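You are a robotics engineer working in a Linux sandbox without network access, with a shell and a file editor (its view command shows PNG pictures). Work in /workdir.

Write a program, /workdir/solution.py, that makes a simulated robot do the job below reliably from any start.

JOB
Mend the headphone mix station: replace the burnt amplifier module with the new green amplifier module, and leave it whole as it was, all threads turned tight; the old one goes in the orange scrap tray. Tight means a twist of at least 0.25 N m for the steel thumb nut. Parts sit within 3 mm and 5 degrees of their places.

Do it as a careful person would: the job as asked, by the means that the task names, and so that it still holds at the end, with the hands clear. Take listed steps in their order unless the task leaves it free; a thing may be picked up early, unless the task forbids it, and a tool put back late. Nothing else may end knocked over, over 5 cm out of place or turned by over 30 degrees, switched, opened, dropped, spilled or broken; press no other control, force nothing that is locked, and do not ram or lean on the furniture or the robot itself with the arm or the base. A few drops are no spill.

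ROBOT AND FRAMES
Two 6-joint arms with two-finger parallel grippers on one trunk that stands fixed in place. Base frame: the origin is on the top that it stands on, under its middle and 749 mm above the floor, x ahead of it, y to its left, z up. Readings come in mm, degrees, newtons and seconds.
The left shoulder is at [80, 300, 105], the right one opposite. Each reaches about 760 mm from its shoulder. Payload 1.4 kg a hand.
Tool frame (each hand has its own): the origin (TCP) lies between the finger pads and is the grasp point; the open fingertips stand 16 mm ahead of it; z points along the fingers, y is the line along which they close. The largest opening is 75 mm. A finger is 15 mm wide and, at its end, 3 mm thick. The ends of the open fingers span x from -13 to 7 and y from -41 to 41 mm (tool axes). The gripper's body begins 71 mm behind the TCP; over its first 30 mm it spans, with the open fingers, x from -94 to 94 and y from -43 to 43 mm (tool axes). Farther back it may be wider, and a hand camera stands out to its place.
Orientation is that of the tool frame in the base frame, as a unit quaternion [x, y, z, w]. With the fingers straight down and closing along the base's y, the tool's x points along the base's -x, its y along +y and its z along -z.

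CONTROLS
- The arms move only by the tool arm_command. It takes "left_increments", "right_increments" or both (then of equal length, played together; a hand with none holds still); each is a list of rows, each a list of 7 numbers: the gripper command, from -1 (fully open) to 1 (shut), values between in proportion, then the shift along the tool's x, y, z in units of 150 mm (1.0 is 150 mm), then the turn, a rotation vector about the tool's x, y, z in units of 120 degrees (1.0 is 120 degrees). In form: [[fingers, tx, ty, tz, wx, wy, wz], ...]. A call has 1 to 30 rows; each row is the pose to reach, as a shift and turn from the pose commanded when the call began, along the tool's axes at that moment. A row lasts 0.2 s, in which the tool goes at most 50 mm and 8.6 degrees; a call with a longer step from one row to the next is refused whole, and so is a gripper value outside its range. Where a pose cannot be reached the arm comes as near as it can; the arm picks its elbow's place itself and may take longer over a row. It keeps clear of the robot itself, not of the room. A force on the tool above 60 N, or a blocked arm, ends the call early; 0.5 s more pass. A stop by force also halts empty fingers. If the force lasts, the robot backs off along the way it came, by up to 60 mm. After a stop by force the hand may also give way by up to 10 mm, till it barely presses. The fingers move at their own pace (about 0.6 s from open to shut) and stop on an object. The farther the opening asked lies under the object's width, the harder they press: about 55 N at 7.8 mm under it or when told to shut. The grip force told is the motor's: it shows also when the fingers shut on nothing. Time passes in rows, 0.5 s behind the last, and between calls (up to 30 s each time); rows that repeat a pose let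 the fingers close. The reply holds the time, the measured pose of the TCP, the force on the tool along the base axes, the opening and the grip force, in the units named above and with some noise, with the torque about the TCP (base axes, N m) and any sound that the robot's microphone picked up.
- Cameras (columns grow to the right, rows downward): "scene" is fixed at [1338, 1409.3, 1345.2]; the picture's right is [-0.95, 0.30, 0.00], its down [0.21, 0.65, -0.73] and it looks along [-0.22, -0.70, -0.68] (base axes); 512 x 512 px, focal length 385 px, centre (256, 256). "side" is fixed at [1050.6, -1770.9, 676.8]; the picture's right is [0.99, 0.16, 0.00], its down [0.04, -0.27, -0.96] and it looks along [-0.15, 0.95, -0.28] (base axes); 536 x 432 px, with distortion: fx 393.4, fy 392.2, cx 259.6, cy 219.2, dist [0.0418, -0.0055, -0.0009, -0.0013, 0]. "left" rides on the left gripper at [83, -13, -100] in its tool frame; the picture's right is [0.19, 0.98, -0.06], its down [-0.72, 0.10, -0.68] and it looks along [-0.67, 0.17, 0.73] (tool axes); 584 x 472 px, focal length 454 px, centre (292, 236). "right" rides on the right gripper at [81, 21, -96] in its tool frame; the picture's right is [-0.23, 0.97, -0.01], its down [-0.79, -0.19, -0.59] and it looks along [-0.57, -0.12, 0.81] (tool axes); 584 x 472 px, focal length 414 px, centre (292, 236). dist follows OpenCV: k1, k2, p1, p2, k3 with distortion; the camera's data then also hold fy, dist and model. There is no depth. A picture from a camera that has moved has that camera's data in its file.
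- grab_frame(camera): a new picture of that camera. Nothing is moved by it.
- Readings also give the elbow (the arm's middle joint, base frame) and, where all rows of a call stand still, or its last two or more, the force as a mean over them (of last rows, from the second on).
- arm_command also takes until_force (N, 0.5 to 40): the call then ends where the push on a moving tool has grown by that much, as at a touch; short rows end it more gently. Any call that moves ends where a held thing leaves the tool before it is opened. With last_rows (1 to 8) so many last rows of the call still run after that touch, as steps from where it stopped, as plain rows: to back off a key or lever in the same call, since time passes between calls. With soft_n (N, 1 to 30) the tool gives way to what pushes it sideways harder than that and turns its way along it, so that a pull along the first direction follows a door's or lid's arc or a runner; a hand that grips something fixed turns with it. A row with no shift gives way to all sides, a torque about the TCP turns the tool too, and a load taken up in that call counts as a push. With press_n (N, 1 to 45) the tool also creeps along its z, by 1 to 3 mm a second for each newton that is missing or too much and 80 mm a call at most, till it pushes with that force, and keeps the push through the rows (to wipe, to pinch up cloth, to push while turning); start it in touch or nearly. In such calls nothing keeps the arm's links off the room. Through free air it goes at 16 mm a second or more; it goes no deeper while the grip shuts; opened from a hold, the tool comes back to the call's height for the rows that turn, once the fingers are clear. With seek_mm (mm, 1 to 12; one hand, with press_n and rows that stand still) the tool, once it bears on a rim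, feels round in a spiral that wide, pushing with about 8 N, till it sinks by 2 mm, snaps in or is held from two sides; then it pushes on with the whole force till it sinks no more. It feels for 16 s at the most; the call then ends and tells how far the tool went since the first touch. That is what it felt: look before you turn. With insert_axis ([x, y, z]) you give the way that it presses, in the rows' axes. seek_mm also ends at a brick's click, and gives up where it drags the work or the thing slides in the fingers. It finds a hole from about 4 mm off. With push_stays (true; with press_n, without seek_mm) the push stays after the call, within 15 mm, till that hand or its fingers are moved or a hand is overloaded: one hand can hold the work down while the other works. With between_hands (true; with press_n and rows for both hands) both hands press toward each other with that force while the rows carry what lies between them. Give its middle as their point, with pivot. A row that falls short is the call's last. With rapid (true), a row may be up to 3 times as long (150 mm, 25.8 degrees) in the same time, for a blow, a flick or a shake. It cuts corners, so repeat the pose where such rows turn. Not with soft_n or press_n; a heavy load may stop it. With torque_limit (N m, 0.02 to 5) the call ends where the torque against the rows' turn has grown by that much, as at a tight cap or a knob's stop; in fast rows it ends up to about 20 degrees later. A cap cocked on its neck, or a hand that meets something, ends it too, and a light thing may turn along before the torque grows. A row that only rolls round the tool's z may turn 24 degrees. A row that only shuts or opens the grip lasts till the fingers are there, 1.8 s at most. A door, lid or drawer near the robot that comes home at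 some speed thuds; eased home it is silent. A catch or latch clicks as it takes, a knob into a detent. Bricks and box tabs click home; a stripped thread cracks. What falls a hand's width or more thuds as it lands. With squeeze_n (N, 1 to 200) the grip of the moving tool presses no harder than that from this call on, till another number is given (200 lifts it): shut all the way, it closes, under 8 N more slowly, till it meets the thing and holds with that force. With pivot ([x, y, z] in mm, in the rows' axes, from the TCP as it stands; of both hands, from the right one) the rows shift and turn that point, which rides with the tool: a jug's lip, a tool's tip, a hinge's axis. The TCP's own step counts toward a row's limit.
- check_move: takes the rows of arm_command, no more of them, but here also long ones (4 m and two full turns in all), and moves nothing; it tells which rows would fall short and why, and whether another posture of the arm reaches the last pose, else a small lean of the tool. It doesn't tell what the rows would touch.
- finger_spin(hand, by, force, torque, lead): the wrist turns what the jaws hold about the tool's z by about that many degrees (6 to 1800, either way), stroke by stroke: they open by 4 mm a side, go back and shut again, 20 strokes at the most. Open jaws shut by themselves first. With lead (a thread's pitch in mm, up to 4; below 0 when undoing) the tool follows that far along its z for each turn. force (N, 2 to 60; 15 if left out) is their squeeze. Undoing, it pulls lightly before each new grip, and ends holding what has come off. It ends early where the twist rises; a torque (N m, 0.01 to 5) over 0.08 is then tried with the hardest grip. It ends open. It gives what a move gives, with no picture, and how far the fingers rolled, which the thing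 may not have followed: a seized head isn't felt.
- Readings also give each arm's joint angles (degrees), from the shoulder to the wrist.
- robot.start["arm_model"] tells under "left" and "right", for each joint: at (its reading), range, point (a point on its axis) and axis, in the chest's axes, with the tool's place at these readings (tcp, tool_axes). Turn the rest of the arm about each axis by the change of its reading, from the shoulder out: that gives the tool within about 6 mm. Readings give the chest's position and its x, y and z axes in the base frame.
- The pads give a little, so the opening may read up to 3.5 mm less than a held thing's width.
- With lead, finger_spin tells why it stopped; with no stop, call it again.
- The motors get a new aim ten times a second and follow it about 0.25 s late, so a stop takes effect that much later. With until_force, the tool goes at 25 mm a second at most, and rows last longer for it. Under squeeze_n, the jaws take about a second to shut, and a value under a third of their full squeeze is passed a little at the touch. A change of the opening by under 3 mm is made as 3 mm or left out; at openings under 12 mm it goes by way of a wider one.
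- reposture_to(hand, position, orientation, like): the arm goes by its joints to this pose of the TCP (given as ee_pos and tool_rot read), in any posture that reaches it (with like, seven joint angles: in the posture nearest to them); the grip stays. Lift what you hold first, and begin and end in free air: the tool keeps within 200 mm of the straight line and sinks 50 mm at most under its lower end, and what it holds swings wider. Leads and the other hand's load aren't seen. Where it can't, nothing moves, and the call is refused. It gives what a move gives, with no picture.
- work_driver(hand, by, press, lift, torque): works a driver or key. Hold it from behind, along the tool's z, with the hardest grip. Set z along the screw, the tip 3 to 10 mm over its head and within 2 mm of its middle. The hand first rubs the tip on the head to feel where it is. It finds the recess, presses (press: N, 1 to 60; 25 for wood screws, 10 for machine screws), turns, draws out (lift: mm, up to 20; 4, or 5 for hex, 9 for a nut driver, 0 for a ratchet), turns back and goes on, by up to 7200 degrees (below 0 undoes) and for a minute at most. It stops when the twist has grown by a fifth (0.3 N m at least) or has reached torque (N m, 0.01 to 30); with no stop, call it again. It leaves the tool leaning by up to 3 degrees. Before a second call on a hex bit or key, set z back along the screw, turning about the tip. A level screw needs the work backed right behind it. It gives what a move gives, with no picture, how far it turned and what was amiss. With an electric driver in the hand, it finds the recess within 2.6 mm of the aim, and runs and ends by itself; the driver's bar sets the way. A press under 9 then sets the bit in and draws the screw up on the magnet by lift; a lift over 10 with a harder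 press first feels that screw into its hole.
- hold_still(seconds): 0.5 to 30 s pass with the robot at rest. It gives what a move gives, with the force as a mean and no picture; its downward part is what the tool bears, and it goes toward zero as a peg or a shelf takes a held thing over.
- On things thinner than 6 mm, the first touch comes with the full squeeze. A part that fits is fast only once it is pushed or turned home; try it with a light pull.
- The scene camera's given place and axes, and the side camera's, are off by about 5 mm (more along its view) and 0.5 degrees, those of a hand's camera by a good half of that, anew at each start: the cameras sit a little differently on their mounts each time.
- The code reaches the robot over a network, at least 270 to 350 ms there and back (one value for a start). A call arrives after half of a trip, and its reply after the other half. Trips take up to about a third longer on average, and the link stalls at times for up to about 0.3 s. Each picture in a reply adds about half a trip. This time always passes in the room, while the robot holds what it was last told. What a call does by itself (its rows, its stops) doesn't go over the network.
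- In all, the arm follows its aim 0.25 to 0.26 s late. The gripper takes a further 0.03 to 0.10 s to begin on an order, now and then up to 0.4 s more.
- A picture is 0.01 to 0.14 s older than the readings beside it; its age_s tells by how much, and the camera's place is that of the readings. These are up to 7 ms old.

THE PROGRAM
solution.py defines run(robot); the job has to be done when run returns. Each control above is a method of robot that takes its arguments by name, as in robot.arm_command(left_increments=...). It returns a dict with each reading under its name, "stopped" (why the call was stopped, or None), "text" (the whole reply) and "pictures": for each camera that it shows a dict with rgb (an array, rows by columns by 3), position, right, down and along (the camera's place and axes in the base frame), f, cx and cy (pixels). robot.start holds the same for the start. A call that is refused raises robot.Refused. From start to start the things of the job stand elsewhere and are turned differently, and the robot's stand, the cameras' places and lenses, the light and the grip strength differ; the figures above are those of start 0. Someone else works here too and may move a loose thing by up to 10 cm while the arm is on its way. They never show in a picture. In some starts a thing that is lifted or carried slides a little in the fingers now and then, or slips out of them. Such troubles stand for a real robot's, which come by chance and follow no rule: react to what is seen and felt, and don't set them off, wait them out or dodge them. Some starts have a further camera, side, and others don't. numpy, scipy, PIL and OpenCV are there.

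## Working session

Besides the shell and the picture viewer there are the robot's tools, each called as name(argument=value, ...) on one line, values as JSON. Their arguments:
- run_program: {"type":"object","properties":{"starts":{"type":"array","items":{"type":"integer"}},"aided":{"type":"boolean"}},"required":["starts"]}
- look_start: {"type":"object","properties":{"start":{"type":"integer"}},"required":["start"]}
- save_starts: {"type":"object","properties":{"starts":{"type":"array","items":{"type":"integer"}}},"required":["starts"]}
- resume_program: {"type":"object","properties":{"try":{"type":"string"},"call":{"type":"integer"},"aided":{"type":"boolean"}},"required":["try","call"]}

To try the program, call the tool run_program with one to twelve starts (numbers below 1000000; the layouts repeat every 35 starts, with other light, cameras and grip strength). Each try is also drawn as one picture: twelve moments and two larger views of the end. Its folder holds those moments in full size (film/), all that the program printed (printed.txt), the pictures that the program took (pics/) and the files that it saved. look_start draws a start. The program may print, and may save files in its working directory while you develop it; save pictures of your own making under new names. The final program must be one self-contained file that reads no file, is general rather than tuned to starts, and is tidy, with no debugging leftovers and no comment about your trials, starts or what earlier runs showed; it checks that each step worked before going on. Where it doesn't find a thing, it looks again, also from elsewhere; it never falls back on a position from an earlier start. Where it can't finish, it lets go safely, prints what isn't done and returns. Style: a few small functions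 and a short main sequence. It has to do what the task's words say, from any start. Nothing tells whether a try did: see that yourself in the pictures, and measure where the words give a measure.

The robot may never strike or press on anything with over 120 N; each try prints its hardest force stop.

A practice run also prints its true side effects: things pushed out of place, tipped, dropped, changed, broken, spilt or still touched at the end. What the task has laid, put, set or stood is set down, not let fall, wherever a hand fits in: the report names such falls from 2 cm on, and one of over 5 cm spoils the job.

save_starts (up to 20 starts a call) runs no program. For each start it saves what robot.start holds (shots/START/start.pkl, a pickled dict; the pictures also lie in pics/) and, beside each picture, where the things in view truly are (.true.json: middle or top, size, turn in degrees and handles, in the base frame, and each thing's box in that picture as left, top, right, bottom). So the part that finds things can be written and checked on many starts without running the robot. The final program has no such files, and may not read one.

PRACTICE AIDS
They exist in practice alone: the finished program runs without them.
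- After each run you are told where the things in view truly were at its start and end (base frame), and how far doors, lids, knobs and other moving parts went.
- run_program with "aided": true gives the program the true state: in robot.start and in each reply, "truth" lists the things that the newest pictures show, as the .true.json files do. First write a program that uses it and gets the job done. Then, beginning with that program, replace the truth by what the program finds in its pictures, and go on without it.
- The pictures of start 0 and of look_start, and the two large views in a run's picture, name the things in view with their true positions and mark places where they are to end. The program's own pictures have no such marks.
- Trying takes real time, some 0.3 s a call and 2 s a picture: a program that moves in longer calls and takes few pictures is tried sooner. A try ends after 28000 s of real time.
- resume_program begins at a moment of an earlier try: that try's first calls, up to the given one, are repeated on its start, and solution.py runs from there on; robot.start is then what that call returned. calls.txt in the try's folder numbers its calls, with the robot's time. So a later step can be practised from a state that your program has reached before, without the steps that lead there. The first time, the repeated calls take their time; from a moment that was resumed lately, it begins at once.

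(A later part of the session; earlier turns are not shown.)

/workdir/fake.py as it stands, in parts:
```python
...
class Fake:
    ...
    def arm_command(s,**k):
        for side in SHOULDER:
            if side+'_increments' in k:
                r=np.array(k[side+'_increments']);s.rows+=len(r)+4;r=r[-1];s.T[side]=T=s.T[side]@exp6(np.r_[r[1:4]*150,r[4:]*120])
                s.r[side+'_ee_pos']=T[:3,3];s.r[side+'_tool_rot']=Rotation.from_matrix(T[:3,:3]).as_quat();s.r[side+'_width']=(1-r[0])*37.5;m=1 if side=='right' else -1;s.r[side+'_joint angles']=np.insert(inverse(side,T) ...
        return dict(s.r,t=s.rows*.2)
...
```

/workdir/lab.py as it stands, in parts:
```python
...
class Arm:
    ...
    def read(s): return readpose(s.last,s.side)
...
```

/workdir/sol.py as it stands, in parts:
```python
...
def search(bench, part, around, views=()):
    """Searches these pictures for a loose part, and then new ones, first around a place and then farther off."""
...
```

```bash
cd /workdir && ls runs/057_start334/pics | grep png | tr '\n' ' '; sed -n '130,252p' runs/057_start334/calls.txt | grep -v check_move | tr '\n' ';'; cat mont.py; cat tracer.py; cat devrun.py
```

```text
000_left.png 000_right.png 000_scene.png 000_side.png 001_left.png 002_right.png 008_left.png 012_left.png 021_right.png 031_left.png 037_right.png 044_left.png 048_left.png 052_left.png 058_left.png 068_right.png 072_right.png 078_left.png 084_right.png 090_left.png 096_left.png 100_left.png 108_right.png 111_right.png 115_right.png 121_left.png 127_right.png 133_left.png 137_left.png 144_right.png 148_right.png 162_right.png 167_right.png 171_right.png 183_right.png 187_right.png 191_right.png 203_right.png 208_right.png 212_right.png 223_right.png 228_right.png 232_right.png 244_right.png 248_right.png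 252_right.png 266_left.png 273_right.png 277_right.png 289_right.png 131 299.6 s arm_command;132 300.0 s grab_frame;133 305.0 s arm_command;135 309.1 s arm_command;136 309.4 s grab_frame;137 311.1 s arm_command;139 313.1 s arm_command;140 313.5 s grab_frame;141 315.9 s arm_command;142 317.1 s arm_command;143 318.2 s arm_command;144 319.2 s arm_command;145 320.3 s arm_command;146 321.6 s arm_command;148 323.6 s arm_command;150 326.9 s arm_command;151 327.3 s grab_frame;152 332.4 s arm_command;154 335.0 s arm_command;155 335.4 s grab_frame;156 337.1 s arm_command;158 339.4 s arm_command;159 339.7 s grab_frame;160 342.0 s arm_command;161 343.3 s arm_command;162 344.4 s arm_command;163 345.4 s arm_command;164 346.5 s arm_command;165 347.7 s arm_command;167 349.7 s arm_command;169 355.3 s arm_command;170 355.6 s grab_frame;171 360.7 s arm_command;173 367.5 s arm_command;174 367.9 s grab_frame;175 369.6 s arm_command;177 371.7 s arm_command;178 372.0 s grab_frame;179 374.4 s arm_command;180 375.7 s arm_command;181 376.7 s arm_command;182 377.8 s arm_command;183 378.9 s arm_command;184 380.1 s arm_command;186 382.1 s arm_command;188 385.5 s arm_command;189 385.9 s grab_frame;190 394.6 s arm_command;192 397.6 s arm_command;193 397.9 s grab_frame;194 399.7 s arm_command;196 401.9 s arm_command;197 402.2 s grab_frame;198 404.5 s arm_command;199 405.6 s arm_command;200 406.7 s arm_command;201 407.7 s arm_command;202 408.8 s arm_command;203 410.1 s arm_command;205 412.1 s arm_command;207 416.2 s arm_command;208 416.6 s grab_frame;209 425.6 s arm_command;211 428.8 s arm_command;212 429.1 s grab_frame;213 430.9 s arm_command;215 432.9 s arm_command;216 433.2 s grab_frame;217 435.5 s arm_command;218 437.2 s arm_command;219 438.3 s arm_command;220 439.4 s arm_command;221 440.4 s arm_command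;222 441.7 s arm_command;224 443.7 s arm_command;226 447.8 s arm_command;228 452.7 s arm_command;229 453.0 s grab_frame;230 461.4 s arm_command;232 466.2 s arm_command;234 469.7 s arm_command;235 470.1 s grab_frame;236 471.8 s arm_command;238 473.8 s arm_command;239 474.1 s grab_frame;240 476.5 s arm_command;241 477.8 s arm_command;242 478.9 s arm_command;243 479.9 s arm_command;244 481.0 s arm_command;245 482.2 s arm_command;247 484.3 s arm_command;249 487.6 s arm_command;250 488.0 s grab_frame;252 492.1 s arm_command;import pickle,sys,cv2,numpy as np
def load(s): return pickle.load(open(f'shots/{s}/start.pkl','rb'))
if __name__=='__main__':
    ss=[int(x) for x in sys.argv[3:]]
    ims=[load(s)['pictures'][sys.argv[2]]['rgb'] for s in ss]
    h=max(i.shape[0] for i in ims); w=max(i.shape[1] for i in ims)
    n=3 if len(ims)>4 else 2
    out=np.zeros((h*((len(ims)+n-1)//n),w*n,3),np.uint8)
    for k,(s,i) in enumerate(zip(ss,ims)):
        i=i.copy(); cv2.putText(i,str(s),(5,20),0,0.7,(255,255,0),2)
        out[k//n*h:k//n*h+i.shape[0],k%n*w:k%n*w+i.shape[1]]=i
    cv2.imwrite(sys.argv[1],out[...,::-1])
"wraps the program's functions with logging and checkpoints (development only)"
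from devlib import *
B=[None];depth=[0]
def fmt(x):
    if isinstance(x,Part):return x.name
    if isinstance(x,Arm):return x.side
    if isinstance(x,dict):return ''
    if isinstance(x,Match):return 'M%.2f/%d %s'%(x.share,x.count,P(x.T))
    if isinstance(x,np.ndarray):return P(x) if x.shape==(4,4) else str(x) if x.size<7 else ''
    if isinstance(x,(tuple,list)):return ' '.join(map(fmt,x[:6]))
    if isinstance(x,(float,np.floating)):return '%.2f'%x
    return '' if isinstance(x,(Bench,View)) or x is None else str(x)[:30]
def wrapf(owner,name,enter=False,after=None):
    f=getattr(owner,name,None)
    if f is None:return
    def g(*a,**k):
        r=B[0].arms[0].robot;t0=time.process_time()
        if enter:log(' '*depth[0]+f'{r.count} t{r.t:.0f} > {name}',fmt(a))
        depth[0]+=1
        try:out=f(*a,**k)
        except Trouble as e:log(' '*depth[0]+f'{r.count} x {name}: {e}');raise
        finally:depth[0]-=1
        dt=time.process_time()-t0
        if not enter or out is not None or after:log(' '*depth[0]+f'{r.count} {name}',fmt(a),'=',fmt(out),after(*a) if after else '',f'cpu{dt:.0f}' if dt>2 else '')
        return out
    setattr(owner,name,g)
def held(arm):
    b=B[0]
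    return f'F{arm.force} w{arm.width} '+(f'seat{log6(inv(b.station@arm.part.home)@arm.tool@inv(arm.grasp))}' if arm.part else P(inv(b.station)@arm.tool@DOWN))
def install(b):
    B[0]=b;look=Arm.look
    def lk(a):
        v=look(a);pic=dict(f=v.f,cx=v.picture['cx'],cy=v.picture['cy'],rgb=cv2.imencode('.jpg',v.rgb,[cv2.IMWRITE_JPEG_QUALITY,95,cv2.IMWRITE_JPEG_SAMPLING_FACTOR,cv2.IMWRITE_JPEG_SAMPLING_FACTOR_444])[1])
        pickle.dump(dict(pic=pic,cam=v.camera,tool=a.tool,q=a.q,side=a.side,width=a.width,S=b.station,grasp=a.grasp,held=a.part and a.part.name,parts={p.name:(p.seated,b.where(p)) for p in b.parts}),open(f'view_{a.robot.count:04d}.pkl','wb'));return v
    Arm.look=lk;up=Calibration.update
    def upd(c,side,q,m):
        d=log6(inv(c.station)@m.T);S=c.station;up(c,side,q,m);log(' '*depth[0]+f'{b.arms[0].robot.count} sight {side} {m.share:.2f}/{m.count} {d} moved {log6(inv(S)@c.station)[[0,1,5]]}')
    Calibration.update=upd
    for n in('survey','search','find','find_station','pick_up','set_down','pull_off','unscrew','lift_plate','push_home','screw_on','lay_plate','recover','park','loosen','tighten','start_thread','take','enter','fetch','scrap','let_go'):wrapf(sol,n,True)
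    wrapf(Bench,'back_away',True);wrapf(Arm,'anchor',after=lambda a:f'{a.adrift} {a.command-a.q}')
    for n in('track','detect_near','confirm','plan_hold','learn_from_miss','plan_pick','plan_spot','plan_turning','seat_error','sits_right','plan_lift'):wrapf(sol,n)
    wrapf(sol,'locate',after=lambda b,v,p:P(p.T));wrapf(Arm,'push',after=lambda a,*_:held(a))
    wrapf(sol,'check_hand',after=lambda a,*_:f'{log6(a.grasp@DOWN)} w{a.width}');wrapf(sol,'touch_down',after=lambda b,a,*_:held(a));wrapf(Arm,'trim',after=lambda a,T,*_:f'{log6(inv(T)@a.tool@inv(a.grasp))}');wrapf(sol,'post_watcher',True);wrapf(sol,'stroke',after=lambda b,a,*_:held(a)+f' j6 {a.command[5]-a.q[5]:.2f}')
    send=Arm.send;JL=open('joints.txt','w')
    def sd(a,postures,*r,**k):
        q0,c0=a.q,a.command;goal=sys._getframe(1).f_locals.get('points');name=sys._getframe(2).f_code.co_name+'/'+sys._getframe(1).f_code.co_name
        try:return send(a,postures,*r,**k)
        finally:print(a.robot.count,a.side,name,len(postures),*np.r_[q0,c0,a.q if goal is None else goal[-1],a.command,a.q,a.lag.T.ravel(),a.force].round(3),file=JL,flush=True)
    Arm.send=sd
"runs the job's steps with logging and a checkpoint before each"
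from devlib import *
import tracer
def go(robot,ck=None,first=0,last=99,tries=True,only=None):
    b=bload(ck,robot) if ck else Bench(Rec(robot))
    if ck:
        for a in b.arms:a.note(robot.start);a.robot.start=dict(robot.start,pictures=b.pics)
    else:b.pics={k:robot.start['pictures'][k] for k in SHOULDER}
    tracer.install(b)
    for k,(text,step,*args) in enumerate(sol.steps(b)):
        if first<=k<=last and (only is None or k in only):
            log(f'== {k} {text}');bsave(f'ck{k:02d}.pkl',b)
            try:sol.attempt(b,step,*args) if tries else step(b,*args)
            except Trouble as e:print('FAILED',k,text,e);bsave('ckfail.pkl',b);return b
    bsave("ckend.pkl",b)
    if last==99 and only is None and first<99:
        for a in b.arms:b.rest(a)
    return b
```

```bash
cd /workdir && python - <<'E'
import cv2,numpy as np
n=['144_right','148_right','162_right','167_right','171_right','187_right']
ims=[cv2.imread(f'runs/057_start334/pics/{x}.png') for x in n]
for x,i in zip(n,ims): cv2.putText(i,x,(5,20),0,.7,(0,255,255),2)
cv2.imwrite('v/m1.png',np.vstack([np.hstack(ims[:3]),np.hstack(ims[3:])]))
E
```

```text
(no output)
```

View /workdir/v/m1.png

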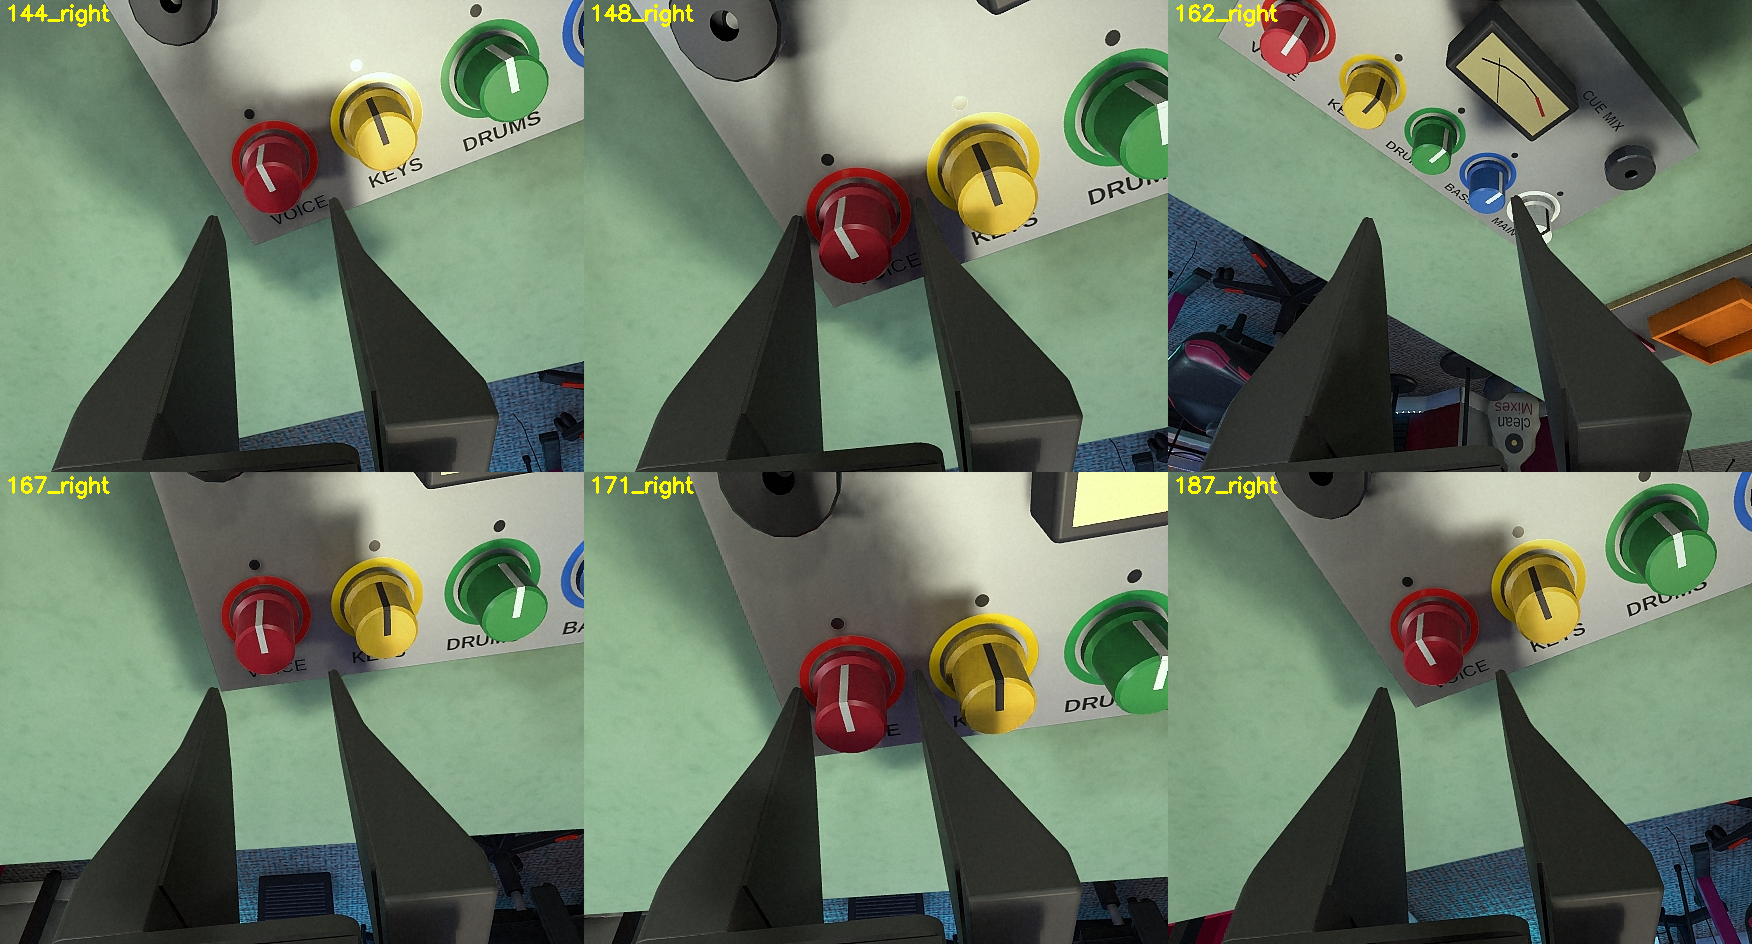

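```bash
cd /workdir && cat src/e_arm.py
```

```text
# ------------------------------------------------------------------ the arms


class Trouble(Exception):
    """A step did not work."""


class OutOfReach(Trouble):
    """The robot would not take a pose."""


def above(T, height):
    """A pose of the tool, moved upward within the plane of the fingers."""
    up = (0, 0, 1) - T[:3, 1] * T[2, 1]
    return shift(*height * up / norm(up)) @ T


class Arm:
    """One arm, driven by its joints so that their friction and softness can be allowed for."""

    def __init__(self, robot, side, calibration):
        self.robot, self.side, self.calibration = robot, side, calibration
        self.other = self.q = self.table_hue = None
        self.part = self.grasp = None  # what it holds, and the tool's pose in that part's frame
        self.note(robot.start)
        self.command, self.opening, self.stuck = self.q, 75.0, False
        self.adrift = False  # whether the robot's own command is known only roughly, as after a stop
        self.given_mount = inv(forward(side, self.q)) @ camera_pose(robot.start["pictures"][side])
        self.mount = self.given_mount
        # Each joint trails its command by an offset plus a friction band in the direction of travel.
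        self.lag = np.c_[np.zeros(6), [.2, .65, .45, .55, .45, .3]]
        self.lag_spread = np.tile(np.diag([.5, .2]) ** 2, (6, 1, 1))

    def note(self, reply):
        """Takes in the readings; the tool's position refines the rounded joint angles."""
        self.angles, mirror = list(reply[self.side + "_joint angles"]), -np.sign(SHOULDER[self.side][1])
        q = (np.delete(self.angles, 2) - (0, 0, 0, 0, 90, 0)) * (mirror, 1, 1, 1, mirror, mirror)
        off = reply[self.side + "_ee_pos"] - forward(self.side, q)[:3, 3]
        self.note_posture(q + np.degrees(off @ np.linalg.pinv(1000 * jacobian(self.side, q))))
        self.width, self.force = reply[self.side + "_width"], np.array(reply[self.side + "_contact_force"])

    def note_posture(self, q):
        if self.q is not None and np.abs(q - self.q).max() > .1:
            self.calibration.moved(self.side, q - self.q)
        self.q = q

    @property
    def tool(self):
        return self.calibration.tool(self.side, self.q)

    @property
    def holds(self):
        return self.part is not None and self.width > max(self.part.width - 7, self.opening + 2)

    def joints(self, T):
        return self.calibration.joints(self.side, T)

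    def limits(self, margin):
        """The joints' lower and upper limits, which bind both their read and their true angles."""
        error = 1.4 * self.calibration.offsets(self.side)
        return LOWER - error.clip(max=0) + margin, UPPER - error.clip(min=0) - margin

    def slack(self, q, elbow=28):
        """Degrees left to a nearly stretched elbow or to a joint's limit."""
        lower, upper = self.limits((0, 0, elbow, 0, 0, 0))
        return np.nan_to_num(np.minimum(q - lower, upper - q).min(-1), nan=-99)

    def call(self, rows, command, opening, checked=False, **options):
        """Sends rows that end at this posture and opening; checked ones only if the robot would reach them all."""
        rows = {self.side + "_increments": rows}
        try:
            if checked and "fall short" in self.robot.check_move(**rows)["text"]:
                raise OutOfReach(f"the {self.side} arm would not reach")
            reply = self.robot.arm_command(**rows, **options)
        except self.robot.Refused as refusal:
            raise Trouble(f"a move of the {self.side} arm was refused: {refusal}") from refusal
        self.command, self.opening, short, before = command, opening, "out of reach" in reply["text"], self.other.q
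        self.note(reply)
        self.other.note(reply)
        if reply["stopped"] or short:  # the robot has set the command to the reading of that moment
            self.command, self.adrift = self.q, True
        if reply["stopped"]:
            self.other.command, self.other.adrift = before, True
        elif short:
            raise OutOfReach(f"the {self.side} arm cannot reach")
        return reply

    def anchor(self):
        """Tells the robot to stay where it is, by an absolute pose, so that its command is known again."""
        command = np.clip(self.q + self.sag(self.q), LOWER, UPPER)
        T = forward(self.side, command)
        with contextlib.suppress(self.robot.Refused):
            reply = self.robot.reposture_to(hand=self.side, position=T[:3, 3].tolist(), like=self.angles,
                                            orientation=Rotation.from_matrix(T[:3, :3]).as_quat().tolist())
            self.note(reply)
            self.command, self.adrift = command, bool(reply["stopped"])

    def send(self, postures, openings=None, **options):
        """Commands these postures in turn, with more rows wherever a step is too long for one."""
        path, widths = [self.command], [self.opening]
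        longest = np.array([45, 8.2]) * (3 if "rapid" in options else 1)
        for q, opening in zip(postures, itertools.repeat(self.opening) if openings is None else openings):
            step = log6(inv(forward(self.side, path[-1])) @ forward(self.side, q))
            rows = int((norm(step.reshape(2, 3)) / longest).max()) + 1
            path += list(np.linspace(path[-1], q, rows + 1)[1:])
            widths += [opening] * rows
        poses, reply = forward(self.side, np.array(path)), None
        for part in np.array_split(np.arange(1, len(path)), (len(path) + 28) // 30):
            steps = np.array([log6(inv(poses[part[0] - 1]) @ poses[k]) for k in part])
            for before, step in itertools.pairwise(steps):
                if norm(step[3:] - before[3:]) > 180:
                    step[3:] *= 1 - 360 / norm(step[3:])
            rows = np.c_[1 - np.array(widths)[part] / 37.5, steps[:, :3] / 150, steps[:, 3:] / 120].tolist()
            if (reply := self.call(rows, path[part[-1]], widths[part[-1]], **options))["stopped"]:
                break
        return reply

    def bend(self, newtons, q, point=None, recoil_upright=False):
        """How far the joints give while a point of the tool, or the held part, pushes down (or pulls up).

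        With recoil_upright the force leans a little, so that a sudden release sends the tool straight up.
        """
        J = jacobian(self.side, q, inv(self.grasp)[:3, 3] if point is None else point)
        force = (np.linalg.inv(np.swapaxes(J, -1, -2) / STIFFNESS @ J) if recoil_upright else np.eye(3))[..., 2:]
        return np.degrees(-newtons * (J @ force)[..., 0] / force[..., 2, :] / STIFFNESS)

    def sag(self, q):
        """How far the command has to lie off a posture in which the arm rests with what it holds."""
        return self.lag[:, 0] + (self.bend(-self.part.weight, q) if self.part else 0)

    def aims(self, path, lead=0):
        """The commands under which the joints follow a path, from its second posture on."""
        way = np.sign(np.diff(path, axis=0)) * (np.ptp(path, axis=0) > .04)
        return path[1:] + self.sag(path[1:]) + np.maximum(.9 * self.lag[:, 1], lead * way) * way

    def follow(self, waypoints, pace=35, free=True, lead=0):
        """Moves through joint waypoints at about pace mm a row, slowing at sharp corners and at the end."""
        points = np.array([self.q, *waypoints])
        steps = np.array([log6(inv(a) @ b) * (1, 1, 1, 5, 5, 5) for a, b in itertools.pairwise(forward(self.side, points))])
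        distance = np.cumsum(np.r_[0, np.maximum(norm(steps.reshape(-1, 2, 3)).max(1), 1e-6)])
        legs = np.diff(points, axis=0) / (norm(np.diff(points, axis=0))[:, None] + 1e-9)
        stops = np.r_[0, distance[1:-1][(legs[1:] * legs[:-1]).sum(1) < .85], distance[-1]]
        marks = [0]
        for a, b in itertools.pairwise(stops):
            t = np.linspace(0, 1, int(1.3 * (b - a) / pace) + 3)[1:]
            marks += list(a + (t + t * t * (3 - 2 * t)) / 2 * (b - a))
        path = np.array([np.interp(marks, distance, c) for c in points.T]).T
        reply = self.send(self.aims(path, lead), checked=distance[-1] > 20)
        if reply["stopped"]:
            raise Trouble(f"the {self.side} arm was stopped: {reply['stopped']}")
        self.stuck = np.abs(self.q - points[0]) < .13
        if free and not self.adrift:
            self.learn_lag(np.diff(points, axis=0), self.q - points[0])

    def learn_lag(self, legs, moved):
        """Learns from how far each joint has stopped behind its command."""
        behind = np.abs(self.command - self.q - self.sag(self.q)).max()
        self.adrift = behind > 2.4
        if behind > 4:
            raise Trouble(f"the {self.side} arm is held up")
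        self.lag_spread[:, 0, 0] += 2e-4 * np.abs(legs).sum(0).max() + 1e-3
        self.lag_spread[:, 1, 1] += 2e-4
        way = np.sign(np.where(self.stuck | (len(legs) > 1), legs[-1] * (np.abs(legs[-1]) > .04), moved))
        for k in np.flatnonzero(way):
            h, P = np.array([1, way[k]]), self.lag_spread[k]
            surprise = (self.command - self.q - self.sag(self.q))[k] - way[k] * self.lag[k, 1]
            if not self.stuck[k] or surprise * way[k] > 0:
                gain = P @ h / (h @ P @ h + .14 ** 2)
                self.lag[k] += gain * surprise
                self.lag_spread[k] = P - np.outer(gain, h @ P)
        self.lag = self.lag.clip((-1.8, .05), (1.8, 2))

    def straight(self, T, pace=12, free=True):
        """Moves the tool along a straight line."""
        start = self.tool
        step = log6(inv(start) @ T)
        shares = np.linspace(0, 1, int(max(norm(step[:3]) / 25, norm(step[3:]) / 8)) + 2)[1:]
        waypoints = self.joints(np.array([start @ exp6(share * step) for share in shares]))
        if self.slack(waypoints, elbow=17).min() < -1.5:
            raise OutOfReach(f"the {self.side} arm cannot reach")
        self.follow(waypoints, pace, free)

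    def arches(self, goal):
        """Ways to a posture that go up, across and down; the lowest first, and straight across before curved."""
        tools = self.calibration.tool(self.side, np.linspace(self.q, goal, 5))
        x, y, z = tools[:, :3, 3].T
        for top, straight in itertools.product(max(z[0], z[-1]) + np.arange(2, 75, 9), (1, 0, -.7)):
            moves = shift(*(straight * (np.linspace(c[0], c[-1], 5) - c) for c in (x, y)), top - z)
            yield [self.q, *self.joints(moves @ tools).clip(*self.limits(1.5)), goal]

    def miss(self, T):
        """How far the tool is from a pose; height and angles count less than level distance."""
        off = (self.tool - T)[:3, 3]
        return max(norm(off[:2]), .5 * abs(off[2]), .7 * norm(log6(inv(self.tool) @ T)[3:]))

    def nudge(self, off, tolerance):
        """Turns the joints that are off by more than matters, if any; one that has stuck is led further than before."""
        if not np.isfinite(off).all():
            raise OutOfReach(f"the {self.side} arm cannot reach")
        off = off * (np.abs(off) * np.maximum(np.radians(1000 * norm(jacobian(self.side, self.q))), 1) > tolerance)
        if off.any():
            self.follow([self.q + off], lead=self.stuck * (self.command - self.q - self.sag(self.q)))
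        return off.any()

    def settle(self, T, tolerance):
        for _ in range(5):
            if self.miss(T) > tolerance:
                self.nudge(self.joints(T) - self.q, .35 * tolerance)

    def dip(self, depth):
        """The turn of the shoulder alone that lowers the tool this far."""
        return np.eye(6)[1] * np.degrees(-depth / 1000 / jacobian(self.side, self.q)[1, 2])

    def trim(self, T, tolerance):
        """Corrects the wrist, if need be, so that a dip brings the held part to a pose."""
        held = self.tool @ inv(self.grasp)
        J = jacobian(self.side, self.q, inv(self.grasp)[:3, 3])[[1, 3, 4]]
        _, pitch, swing = np.degrees(np.linalg.solve(1000 * J.T, (T - held)[:3, 3]))
        return self.nudge(np.array([0, 0, 0, pitch, swing, yaw_of(inv(self.tool) @ T @ self.grasp)]), tolerance)

    def grip(self, *openings):
        """Moves the fingers to these openings in turn."""
        self.call([[1 - opening / 37.5] + [0] * 6 for opening in openings], self.command, openings[-1])

    def relax(self):
        """Takes the force out of the arm, where it is."""
        self.send([self.q + self.lag[:, 0]])

    def rise(self, height, free=True):
        """Lifts the tool by this much, or by as much as is in reach."""
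        for share in (1, .7, .4):
            with contextlib.suppress(OutOfReach):
                return self.straight(shift(z=share * height) @ self.tool, free=free)

    def push(self, newtons, q, *load, **options):
        """Eases into the push that bend describes, with the arm at the posture q."""
        bend = self.bend(newtons, q, *load, **options)
        goal = q + self.lag[:, 0] + bend + np.clip(bend, -self.lag[:, 1], self.lag[:, 1])
        rows = int(np.abs((goal - self.command) * STIFFNESS).max() / 130) + 1
        return self.send(np.linspace(self.command, goal, rows + 1)[1:])

    def view(self, picture):
        view = View(picture, self.tool @ self.mount)
        for hull in finger_hulls(self.width):
            view.cover(apply(self.tool, hull))
        return view

    def look(self):
        picture = self.robot.grab_frame(camera=self.side)["pictures"][self.side]
        read = camera_pose(picture) @ inv(self.given_mount)
        if norm((read - forward(self.side, self.q))[:3, 3]) > 1:
            self.note_posture(inverse(self.side, read))
        return self.view(picture)

    def find_camera(self, views):
        """Finds the camera's true place on the hand from the outlines of the fingers."""
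        model, matches = finger_edges(self.width), []
        for view in [View(view.picture, self.given_mount) for view in views]:
            matches.append(view.fit(model, view.slide(model, SAME, 24)[1], [3, 3, 3, .05, .05, .05], (10, 8, 5, 3, 3), SAME))
        best = sorted(matches, key=lambda match: match.share)[-3:]
        self.mount = shift(*-np.median([match.T[:3, 3] for match in best], 0)) @ self.given_mount


# Spheres (x, y, z, radius) that fill a finger, the hand and the links down to the shoulder.
FINGER = np.array([(x, y, z, r) for z, y, r, xs in (
    (12.5, 1, 3.3, (-4, 3.5)), (4, 2, 3.5, (-10, -3, 3.5)), (-5, 3, 4, (-16, -6, 3)), (-15, 4, 5, (-23, -10, 2)),
    (-28, 7, 8, (-31, -16, 0)), (-46, 11, 12, (-48, -27, -5)), (-60, 13, 14, (-76, -50, -28, -6))) for x in xs])
HAND = np.array([(x, y, -84, 17) for x in (-78, -45, -10) for y in (-28, 0, 28)]
                + [(-44, 0, z, 31) for z in (-112, -140, -166)] + [(x, 0, -105, 17) for x in (-5, 22, 48)])
LINK_SPHERES = {3: np.array([(-67, 0, 84, 35), (-67, 0, 54, 35), (0, 0, 26, 45)]),
                2: np.array([(-53, 0, 245, 50), (-56, 0, 180, 38), (-56, 0, 125, 40), (-35, 0, 65, 58), (0, 0, 5, 60)]),
                1: np.array([(0, 0, 205, 46), (0, 0, 150, 46), (0, 0, 90, 46), (0, 0, 35, 48), (0, 0, -20, 56)])}


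def spheres(arm, q, width=None, true=True):
    """Centres and radii of the spheres that fill the arm, for one posture or many.

    With a width the hand is empty and that far open; else it is as now, with what it holds.
    They lie where the arm truly is, or else where the robot's own collision guard takes it to be.
    """
    laden, width = width is None, arm.width if width is None else width
    F = frames(arm.side, q + true * arm.calibration.offsets(arm.side), arm.calibration.mounting(arm.side) if true else SAME)
    groups = [(F[6], (FINGER + (0, width / 2, 0, 0)) * (1, s, 1, 1)) for s in (-1, 1)]
    groups += [(F[6], np.vstack([HAND, [*(arm.mount[:3, 3] + (-3, 0, -8)), 26]]))]
    for low, high in arm.part.solids[:1] if arm.part and laden else ():
        points = grid(*[np.linspace(a, b, int((b - a) / 32) + 2) for a, b in zip(low, high)]).T
        groups.append((F[6], np.c_[apply(inv(arm.grasp), points), np.full(len(points), 2)]))
    groups += [(F[k], balls) for k, balls in LINK_SPHERES.items()]
    centres = [balls[:, :3] @ np.swapaxes(T[..., :3, :3], -1, -2) + T[..., None, :3, 3] for T, balls in groups]
    return np.concatenate(centres, -2), np.concatenate([balls[:, 3] for _, balls in groups])


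def sparse(centres, radii):
    """Enough of an arm's spheres to keep it off the other arm."""
    some = np.r_[0:2 * len(FINGER):3, 2 * len(FINGER):len(radii)]
    return centres[..., some, :], radii[some]


def gap_to_boxes(centres, radii, boxes):
    """Least distance from the spheres to boxes (pose of the middle, half sizes)."""
    gap = np.full(centres.shape[:-2], 999.)
    for T, half in boxes:
        outside = np.abs(apply(inv(T), centres)) - half
        gap = np.minimum(gap, (norm(np.maximum(outside, 0)) + np.minimum(outside.max(-1), 0) - radii).min(-1))
    return gap


def gap_to_spheres(centres, radii, others, other_radii):
    square = (centres ** 2).sum(-1)[..., None] + (others ** 2).sum(-1)[..., None, :] - 2 * centres @ np.swapaxes(others, -1, -2)
    return (np.sqrt(np.maximum(square, 0)) - radii[:, None] - other_radii).min((-1, -2))


def gap_to_itself(centres, radii):
    """Least distance of the hand from its own upper arm."""
    return gap_to_spheres(centres[..., :-13, :], radii[:-13], centres[..., -5:, :], radii[-5:])
```

```bash
cd /workdir && cat > solution.py <<'E'
def run(robot):
    print(robot.start["text"])
    for w in (0, 10, 30, 0, 30, 75):
        r = robot.arm_command(right_increments=[[1 - w / 37.5] + [0] * 6])
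        print(w, r["right_width"], r["right_gripper_force"], r["left_width"], r["t"])
E
grep -n "width" src/c_parts.py src/g_seeing.py src/f_bench.py src/h_planning.py; for r in runs/056_start*; do echo $r; grep -h "check_hand" $r/printed.txt | grep -o "w[0-9.]*" | head -8 | tr '\n' ' '; echo; done; ls runs/056_start52 | grep -v view_
```

```text
src/c_parts.py:13:def finger_edges(width):
src/c_parts.py:17:            tip, knee, root, back, heel, front = (np.array([x, s * (width / 2 + y), z]) for x, y, z in (
src/c_parts.py:22:            if s * eye[1] < width / 2 - 4:
src/c_parts.py:29:def finger_hulls(width):
src/c_parts.py:32:    hulls = [[(x, s * (width / 2 + y), z) for z, back, thick in pair for x in (7, back) for y in (0, thick)]
src/c_parts.py:41:    spins: turns that change only its markings.  pinch, width, yaws, pitches: where and how it is grasped.
src/c_parts.py:59:        return self.width + 15
src/c_parts.py:81:    pinch, width, entry, rises = (0, 0, 10.5), 20.6, 14.4, {0: 0, 35: 3.5, 46: 9.5, 60: 5, 150: -3}
src/c_parts.py:88:        """The width and contrast of the line on the knob."""
src/c_parts.py:89:        width, paint = (2.2, BLACK) if self.colour[1] > 150 else (2.6, WHITE)
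src/c_parts.py:90:        return width, contrast(paint, self.colour)
src/c_parts.py:96:        (width, paint), hue = self.pointer, contrast(self.colour, GREY) * (.6, 1, 1)
src/c_parts.py:101:            edges += [stripe((0, .5, 22.5), (0, 10, 22.5), width, paint, 6), line((-.6, 0, 22.5), (.6, 0, 22.5), (0, -1, 0), paint, 2)]
src/c_parts.py:103:            edges += [line((s * width / 2, 10.65, 6), (s * width / 2, 10.65, 20), (s, 0, 0), paint, 7) for s in (-1, 1)]
src/c_parts.py:110:    pinch, width, entry, lean, hover = (0, 0, 9.5), 24.5, 6, 18, 24
src/c_parts.py:123:    pinch, width, entry, slant, play = (0, 0, 16.5), 30, 5, 10, .45
src/c_parts.py:162:    pinch, width, yaws, pitches = (0, 26, 8), 30, (0, 180), (0, -12, 12, -25, 25)
src/f_bench.py:82:    def gap(self, arm, q, width=None, skip=None, floor=None, other=None):
src/f_bench.py:84:        centres, radii = spheres(arm, q, width)
src/f_bench.py:91:            gaps += [gap_to_spheres(centres, radii, *spheres(arm.other, other)) - 4, self.guard(arm, q, width, other)]
src/f_bench.py:94:    def guard(self, arm, q, width, other):
src/f_bench.py:96:        (centres, radii), others = (sparse(*spheres(*args, true=False)) for args in ((arm, q, width), (arm.other, other)))
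src/h_planning.py:121:    real, commanded = ([sparse(*spheres(arm, working, part.width, true)), sparse(*spheres(holder, holding, 0, true))]
runs/056_start52

runs/056_start53

runs/056_start54

runs/056_start55

runs/056_start56

runs/056_start58

runs/056_start59

calls.txt
ck00.pkl
ck01.pkl
ck02.pkl
ck03.pkl
ck04.pkl
ck05.pkl
ck06.pkl
ck07.pkl
ck08.pkl
ck09.pkl
ck10.pkl
ck11.pkl
ck12.pkl
ck13.pkl
ck14.pkl
ck15.pkl
ck16.pkl
ck17.pkl
ck18.pkl
ckend.pkl
film
film.png
joints.txt
log.txt
pics
printed.txt
solution.py
```

resume_program(try="057_start334", call=141)

```text
start 334: the program ran to its end; ended at 323 s after 6 calls; force stops 0; side effects: mix yellow is still touched; picture: runs/058_start334/film.png
truly, at the start (base frame, mm): mix station case middle [203.0, -107.0, 27.0], turned 92.0 degrees; mix station faceplate middle [203.0, -107.0, 50.0], turned 92.0 degrees; green amplifier module middle [337.0, 286.0, 19.0], turned 16.0 degrees; steel thumb nut middle [172.0, -194.0, 49.0], turned 92.0 degrees; red level knob middle [238.0, -189.0, 54.0], turned 92.0 degrees; yellow level knob middle [236.0, -147.0, 54.0], turned 92.0 degrees; green level knob middle [235.0, -105.0, 54.0], turned 92.0 degrees; blue level knob middle [233.0, -63.0, 54.0], turned 92.0 degrees; white level knob middle [231.0, -21.0, 54.0], turned 92.0 degrees; orange scrap tray top [210.0, 237.0, 11.0], turned 101.0 degrees; grey spares board middle [254.0, 232.0, 6.0], turned 93.0 degrees; orange scrap tray middle [210.0, 237.0, 18.0], turned 101.0 degrees; blue album cassette middle [256.0, -377.0, -265.0], turned -163.0 degrees; black stylus scale middle [321.0, 198.0, -289.0], turned 94.0 degrees; yellow kids t-shirt middle [50.0, 519.0, 30.0], its own corners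 (two of the hem, then the upper outer ends) [[129.0, 521.0, 0.0], [56.0, 515.0, -1.0], [4.0, 619.0, -1.0], [102.0, 440.0, -1.0]], the middle of its top edge [-33.0, 544.0, 3.0], 20% lying open; silver record weight middle [309.0, -136.0, -281.0], turned 91.0 degrees
truly, at the end (base frame, mm): mix station case middle [203.0, -107.0, 27.0], turned 92.0 degrees; mix station faceplate middle [203.0, -107.0, 50.0], turned 92.0 degrees; green amplifier module middle [337.0, 286.0, 19.0], turned 16.0 degrees; steel thumb nut middle [172.0, -194.0, 49.0], turned 92.0 degrees; red level knob middle [238.0, -189.0, 54.0], turned 92.0 degrees; yellow level knob middle [237.0, -147.0, 54.0], turned 92.0 degrees; green level knob middle [235.0, -105.0, 54.0], turned 92.0 degrees; blue level knob middle [233.0, -63.0, 54.0], turned 92.0 degrees; white level knob middle [231.0, -21.0, 54.0], turned 92.0 degrees; orange scrap tray middle [210.0, 237.0, 18.0], turned 101.0 degrees; grey spares board middle [254.0, 232.0, 6.0], turned 93.0 degrees; yellow kids t-shirt middle [50.0, 519.0, 30.0], its own corners (two of the hem, then the upper outer ends) [[129.0, 521.0, 0.0], [56.0, 515.0, -1.0], [4.0, 619.0, -1.0], [102.0, 440.0, -1.0]], the middle of its top edge [-33.0, 544.0, 3.0], 20% lying open; silver record weight middle [309.0, -136.0, -281.0], turned 91.0 degrees; blue album cassette middle [256.0, -377.0, -265.0], turned -163.0 degrees; green bubble level middle [313.0, -42.0, -289.0], turned 87.0 degrees; white tape board middle [143.0, -345.0, -304.0], turned 108.0 degrees
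t: 315.9
left_ee_pos: [255.2, 352.0, 205.6]
left_tool_rot: [-0.125, 0.957, 0.035, 0.258]
left_contact_force: [-0.8, 0.2, -0.1]
left_mean force: [-0.13, 0.07, 0.01]
left_torque: [0.0, -0.02, -0.01]
left_width: 75.0
left_gripper_force: 0.1
left_joint angles: [-14.7, -30.0, 0.0, 109.9, 69.8, 90.2, 0.2]
left_elbow: [-48.2, 272.0, 333.9]
right_ee_pos: [242.7, -187.3, 58.6]
right_tool_rot: [-0.018, 0.999, -0.002, 0.027]
right_contact_force: [0.4, 0.3, 3.9]
right_mean force: [0.39, 0.52, 2.28]
right_torque: [-0.04, 0.02, -0.05]
right_width: 22.1
right_gripper_force: 50.1
right_joint angles: [27.9, -4.5, 0.0, 123.7, 58.1, 91.6, 25.7]
right_elbow: [59.1, -300.1, 368.0]
right joints allow a turn about the tool's z of: [90.0, -160.0]
chest position: [-0.0, -0.1, 104.9]
chest axes: [[1.0, 0.0, 0.0], [0.0, 1.0, 0.0], [0.0, 0.0, 1.0]]
0 22.1 49.4 75.0 316.9
10 22.1 50.0 75.0 318.0
30 30.1 0.0 75.0 319.2
0 22.3 49.2 75.0 320.5
30 30.1 0.1 75.0 321.8
75 74.3 0.1 75.0 323.2
```

```bash
cd /workdir && python - <<'E'
import glob,re,collections,numpy as np
for d in sorted(glob.glob('runs/05[1-6]_start*')):
    try:L=open(d+'/log.txt').read().split('\n')
    except: continue
    W=collections.defaultdict(list);cur=None
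    for l in L:
        m=re.search(r'> take (left|right) (.*?) \[',l) or re.search(r'> take (left|right) ([a-z ]+)',l)
        if m:cur=(m[1],m[2].split()[-1] if m[2].split() else '')
        m=re.search(r'check_hand (left|right).* w([0-9.]+)',l)
        if m and cur and m[1]==cur[0]:W[cur].append(float(m[2]));cur=None
        if 'missed' in l and 'x take' in l: print('   ',l)
    print(d[5:],' | '.join(f'{k[0][0]} {k[1]} {min(v)}-{max(v)}' for k,v in sorted(W.items(),key=lambda k:k[0][::-1])))
E
sed -n 36,175p src/c_parts.py
```

```text
051_start106 
051_start57 
051_start64 
051_start68 
051_start70 
052_start37 
      217 x take: the fingers missed the green knob
052_start38 
052_start39 
052_start40 
052_start41 
052_start42 
053_start45 
053_start46 
053_start47 
053_start50 
053_start51 
053_start78 
055_start47 
056_start52 
056_start53 
056_start54 
056_start55 
056_start56 
056_start58 
056_start59 

class Part:
    """A thing with an edge model, whose frame lies in the middle of its underside.

    solids: its boxes.  patch: middle and radius of a patch of its colour.  lies: the tilts at which it can rest.
    spins: turns that change only its markings.  pinch, width, yaws, pitches: where and how it is grasped.
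    rises: how much higher on it the fingers grasp at a pitch, so that a leaning hand stays clear of the table.
    entry: how high over its seat it first touches.  slant: how far from a resting tilt it may be seen.
    lean: how far the hand may lean while it mounts the part.  hover: how far the hand rises to be clear.
    play: how far off its seat it may be and still go in.
    """

    lies, spins, slant, weight, lean, hover, play = [SAME], [0], 1, 0, 36, 38, .8
    yaws, pitches = range(0, 360, 15), (0, *np.outer((12, 25, 42, 46, 60, 75, 90, 110, 135, 150), (-1, 1)).flat)
    rises = {0: 0, 45: 4.5, 135: -1.5, 150: -3}

    def __init__(self, name, colour, home=SAME, seated=True):
        self.name, self.colour, self.home, self.seated = name, colour, home, seated
        self.T, self.astray = None, not seated  # where it lies loose, and whether that needs a fresh look
        self.rise, self.clicked = 0, False  # how high over its seat it is mounted, and whether it was heard to snap in

    @property
    def opening(self):
        return self.width + 15

    @property
    def corners(self):
        return np.vstack([grid(*zip(*solid)).T for solid in self.solids])

    def marks(self, eye):
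        """The edges that tell best how the part is turned."""
        return self.edges(eye)

    def grasp(self, yaw, pitch):
        """The tool's pose in the part's frame; takes arrays as well."""
        rise = np.interp(np.abs(pitch), *zip(*self.rises.items()))
        return shift(*self.pinch) @ level(0, 0, rise, yaw) @ turn(1, pitch) @ shift(*PAD) @ DOWN

    def grasps(self):
        return self.grasp(*grid(self.yaws, self.pitches))


class Knob(Part):
    solids, patch = [((-10.5, -10.5, 0), (10.5, 10.5, 22))], ((0, 0, 11), 12)
    lies, spins = [SAME, turn(0, 93), turn(0, 180)], range(0, 360, 15)
    pinch, width, entry, rises = (0, 0, 10.5), 20.6, 14.4, {0: 0, 35: 3.5, 46: 9.5, 60: 5, 150: -3}
    PROFILE = [(12.35, 0), (12.35, 2), (10.4, 3.5), (10.4, 21.1), (9.5, 22)]
    CREASES = np.vstack([circle((0, 0, z), radius, side * contrast(WHITE, GREY), 32)  # beside the chamfers, which catch the light
                         for radius, z, side in ((12.35, 2.5, 1), (10.4, 4, -1), (10.4, 21.1, 1))])

    @property
    def pointer(self):
        """The width and contrast of the line on the knob."""
        width, paint = (2.2, BLACK) if self.colour[1] > 150 else (2.6, WHITE)
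        return width, contrast(paint, self.colour)

    def marks(self, eye):
        return stripe((0, 1, 22.5), (0, 9.5, 22.5), *self.pointer, 16)

    def edges(self, eye):
        (width, paint), hue = self.pointer, contrast(self.colour, GREY) * (.6, 1, 1)
        edges = [turned(eye, self.PROFILE, ANY if self.colour == WHITE else hue / norm(hue))]
        if self.colour == WHITE and norm(eye) < 190:
            edges.append(self.CREASES[self.CREASES[:, 3:6] @ eye > 11 + norm(eye[:2]) / 2])
        if eye[2] > 35:
            edges += [stripe((0, .5, 22.5), (0, 10, 22.5), width, paint, 6), line((-.6, 0, 22.5), (.6, 0, 22.5), (0, -1, 0), paint, 2)]
        if eye[1] > 10 + abs(eye[0]) / 2:
            edges += [line((s * width / 2, 10.65, 6), (s * width / 2, 10.65, 20), (s, 0, 0), paint, 7) for s in (-1, 1)]
        return unhidden(np.vstack(edges), eye, [(0, 0, 10.3, 0, 21), (0, 0, 12, 0, 2)])


class Nut(Part):
    solids, patch = [((-12, -12, 0), (12, 12, 15))], ((0, 0, 10), 13)
    lies = [SAME, turn(0, 48), turn(0, 90), turn(0, 180)]
    pinch, width, entry, lean, hover = (0, 0, 9.5), 24.5, 6, 18, 24
    PROFILE = [(7.4, 0), (7.4, 5), (11.95, 5), (12.8, 5.9), (12.8, 13.9), (11.95, 14.9)]

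    def edges(self, eye):
        edges = [turned(eye, self.PROFILE), circle((0, 0, 14.9 * (eye[2] > 7)), 3.2, contrast(BLACK, GREY), 10),
                 facing(circle((0, 0, 14.9), 11.95, n=32) if eye[2] > 7 else circle((0, 0, 0), 7.4), eye)]
        return unhidden(np.vstack(edges), eye, [(0, 0, 12.3, 5.5, 14.4), (0, 0, 7.2, .3, 6)])


class Module(Part):
    solids, patch = [((-15, -15, 6), (15, 15, 24)), ((-10, -3, 0), (10, 3, 6))], ((0, 0, 15), 17)
    lies = [SAME, turn(0, 21), turn(0, 40), turn(0, 90), turn(0, 180)]
    spins = yaws = (0, 90, 180, 270)
    pinch, width, entry, slant, play = (0, 0, 16.5), 30, 5, 10, .45
    LETTERS = [(-9.7, 2.2, -7.6, 8.3), (-4.9, 2.2, -7, 8.3), (-2.65, 2.2, -2.65, 8.3), (2.7, 2.2, 2.7, 8.3),
               (5.4, 2.2, 5.4, 8.3), (-1.7, 7.7, -.3, 2.9), (1.7, 7.7, .3, 2.9), (6, 8.1, 9, 8.1),
               (-8, -8.4, -4.7, -8.4), (-.9, -8.7, -.9, -3.5), (3.3, -3.5, 5, -8.3), (7.3, -3.5, 5.6, -8.3)]

    def __init__(self, name, colour, burnt):
        super().__init__(name, colour, shift(0, 24, -30), seated=burnt)
        if burnt:
            self.lean, self.spins = 170, [0]
        ink = contrast((210, 210, 170), colour)
        self.letters = np.vstack([stripe((x0, y0, 24), (x1, y1, 24), 1.22, ink, 2)
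                                  for x0, y0, x1, y1 in self.LETTERS[:2 if burnt else None]])

    def edges(self, eye):
        edges = [self.letters] * int(eye[2] > 24 + .15 * norm(eye)) + [rectangle((0, 0, 0), 20, 6, step=1.5)] * int(eye[2] < 0)
        for T in turn(2, self.yaws):
            x, y, z = apply(T.T, eye)
            for a, b, out, next_face_seen in (((14.7, -13, 23.7), (14.7, 13, 23.7), (1, 0, 1), z > 24),
                                              ((14.7, -13, 6), (14.7, 13, 6), (1, 0, -1), z < 6),
                                              ((14.7, 14.7, 8), (14.7, 14.7, 22.5), (1, 1, 0), y > 15)):
                if x > 15 or next_face_seen:
                    edges.append(line(*apply(T, (a, b, out)), n=4 if x > 15 and next_face_seen else 8))
        return np.vstack(edges)


class Tray(Part):
    solids = [((-45, y, 0), (45, y + 4, 22)) for y in (-45, 41)] + [((x, -45, 0), (x + 4, 45, 22)) for x in (-45, 41)]
    patch, slant, floor = ((0, 0, 11), 45), 4, 4

    def edges(self, eye):
        outside = contrast(self.colour, GREY)
        return np.vstack([facing(rectangle((0, 0, 22), 90, 90, outside), eye, -1), facing(rectangle((0, 0, 22), 90, 90), eye),
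                          facing(rectangle((0, 0, 0), 90, 90, outside), eye), rectangle((0, 0, 22), 82, 82, step=7)])


class Plate(Part):
    """The faceplate; its frame is the station's."""

    solids, patch = [((-110, -65, -3), (110, 65, 0)), ((-29.9, 11.1, 0), (29.9, 40.9, 19.5))], (SHAFTS[3] + (0, 0, 4), 17)
    pinch, width, yaws, pitches = (0, 26, 8), 30, (0, 180), (0, -12, 12, -25, 25)
    entry, slant, weight, play, hover = 18.4, 4, 4.8, 1.5, 44

    def __init__(self):
        super().__init__("faceplate", (70, 100, 165))
        edges = [rectangle((0, 0, 0), 219.3, 129.5, step=5.5),
                 rectangle((0, 26, 20), 52.3, 22.3, contrast(CREAM, (60, 50, 50)), 4),
                 rectangle((0, 26, 0), 60, 30, contrast(BLACK, GREY), 4.5)]
        for colour, at in zip(KNOB_COLOURS.values(), SHAFTS):
            edges += [circle(at, 17, contrast(colour, GREY), 32), circle(at, 14, contrast(GREY, colour), 20),
                      circle(at + (0, 21.5, 0), 1.75, contrast(BLACK, GREY), 6)]
        self.print, self.fittings = np.vstack(edges), []

    def edges(self, eye):
```

```bash
cd /workdir && cp sol.py solution.py && grep -A8 "> take" runs/056_start52/log.txt | head -14 | cut -c1-170; grep -B8 "x take" runs/052_start37/log.txt | cut -c1-170 | head -20
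```

```text
 111 t252 > take  right red knob (-0.5 -2.0 22.4 y-105.0 t169.0)
  117 sight right 0.80/172 [ 1.32  1.54  0.04  0.53  0.22 -0.03] moved [ 0.04  0.3  -0.07]
  121 sight right 0.89/170 [-0.27 -0.41 -0.23 -0.1   0.1  -0.15] moved [ 0.07 -0.04  0.  ]
  123 check_hand right  = M1.00/48 (313.1 -49.7 36.7 y43.7 t0.1) [  -0.27   -0.92   23.24   10.18    7.89 -104.88] w19.8 
 127 sight left 0.83/267 [-2.23  0.31 -1.22 -0.32  0.3  -0.09] moved [-0.58  2.08  0.32]
 131 push left 26 [-30.47  33.85  81.38  66.85  39.48  46.51] 0 0 15.80 =  F[-0.5  0.  28. ] w0.0 (1.7 -1.2 11.3 y-121.3 t36.9) 
 132 push right -7 [ 33.05  17.28 102.43  61.33 -12.52  90.99] =  F[ 2.1  3.2 -7.4] w19.8 seat[-1.33 -1.36  0.38  0.25  0.15  0.21] 
 133 push right -10 [ 33.05  17.28 102.43  61.33 -12.52  90.99] =  F[ -1.5   2.7 -11.5] w19.8 seat[-1.55 -1.44  0.48  0.25  0.17  0.2 ] 
 134 push right -13 [ 33.05  17.28 102.43  61.33 -12.52  90.99] =  F[  0.    4.3 -14.2] w19.8 seat[-1.45 -1.52  0.69  0.23  0.12  0.19] 
--
 153 t316 > take  right yellow knob (-0.1 -0.3 21.7 y-105.0 t178.4)
  157 sight right 0.93/246 [-0.28 -0.48 -0.26 -0.51  0.12 -0.06] moved [ 0.3  -0.11  0.06]
  161 sight right 0.92/218 [ 0.28  0.52 -0.05 -0.19  0.    0.07] moved [0.16 0.04 0.02]
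  163 check_hand right  = M0.96/46 (342.5 -19.8 36.7 y43.5 t0.2) [  -0.12   -0.07   22.4     1.65    1.13 -104.44] w19.8 
   572 check_hand right  = M0.95/40 (409.7 -107.1 37.8 y48.7 t0.5) [-0.26  3.03 27.63 -9.93  7.78 90.32] w29.2 
   572 t1040 > set_down  right (410.0 -107.5 -0.8 y48.5 t0.0)
    575 t1044 > let_go  right
  579 t1049 > pick_up  burnt module
   579 plan_pick  burnt module = left (0.0 4.6 29.0 y-90.0 t155.0)  
   579 t1049 > take  left burnt module (0.0 4.6 29.0 y-90.0 t155.0)
     587 track   burnt module (411.0 -106.3 -0.0 y48.6 t0.3) = M0.91/62 (408.2 -104.8 1.1 y140.0 t0.5)  
    587 locate   burnt module = True (408.2 -104.8 1.1 y140.0 t0.5) 
    587 x take: the burnt module is not where it was
```

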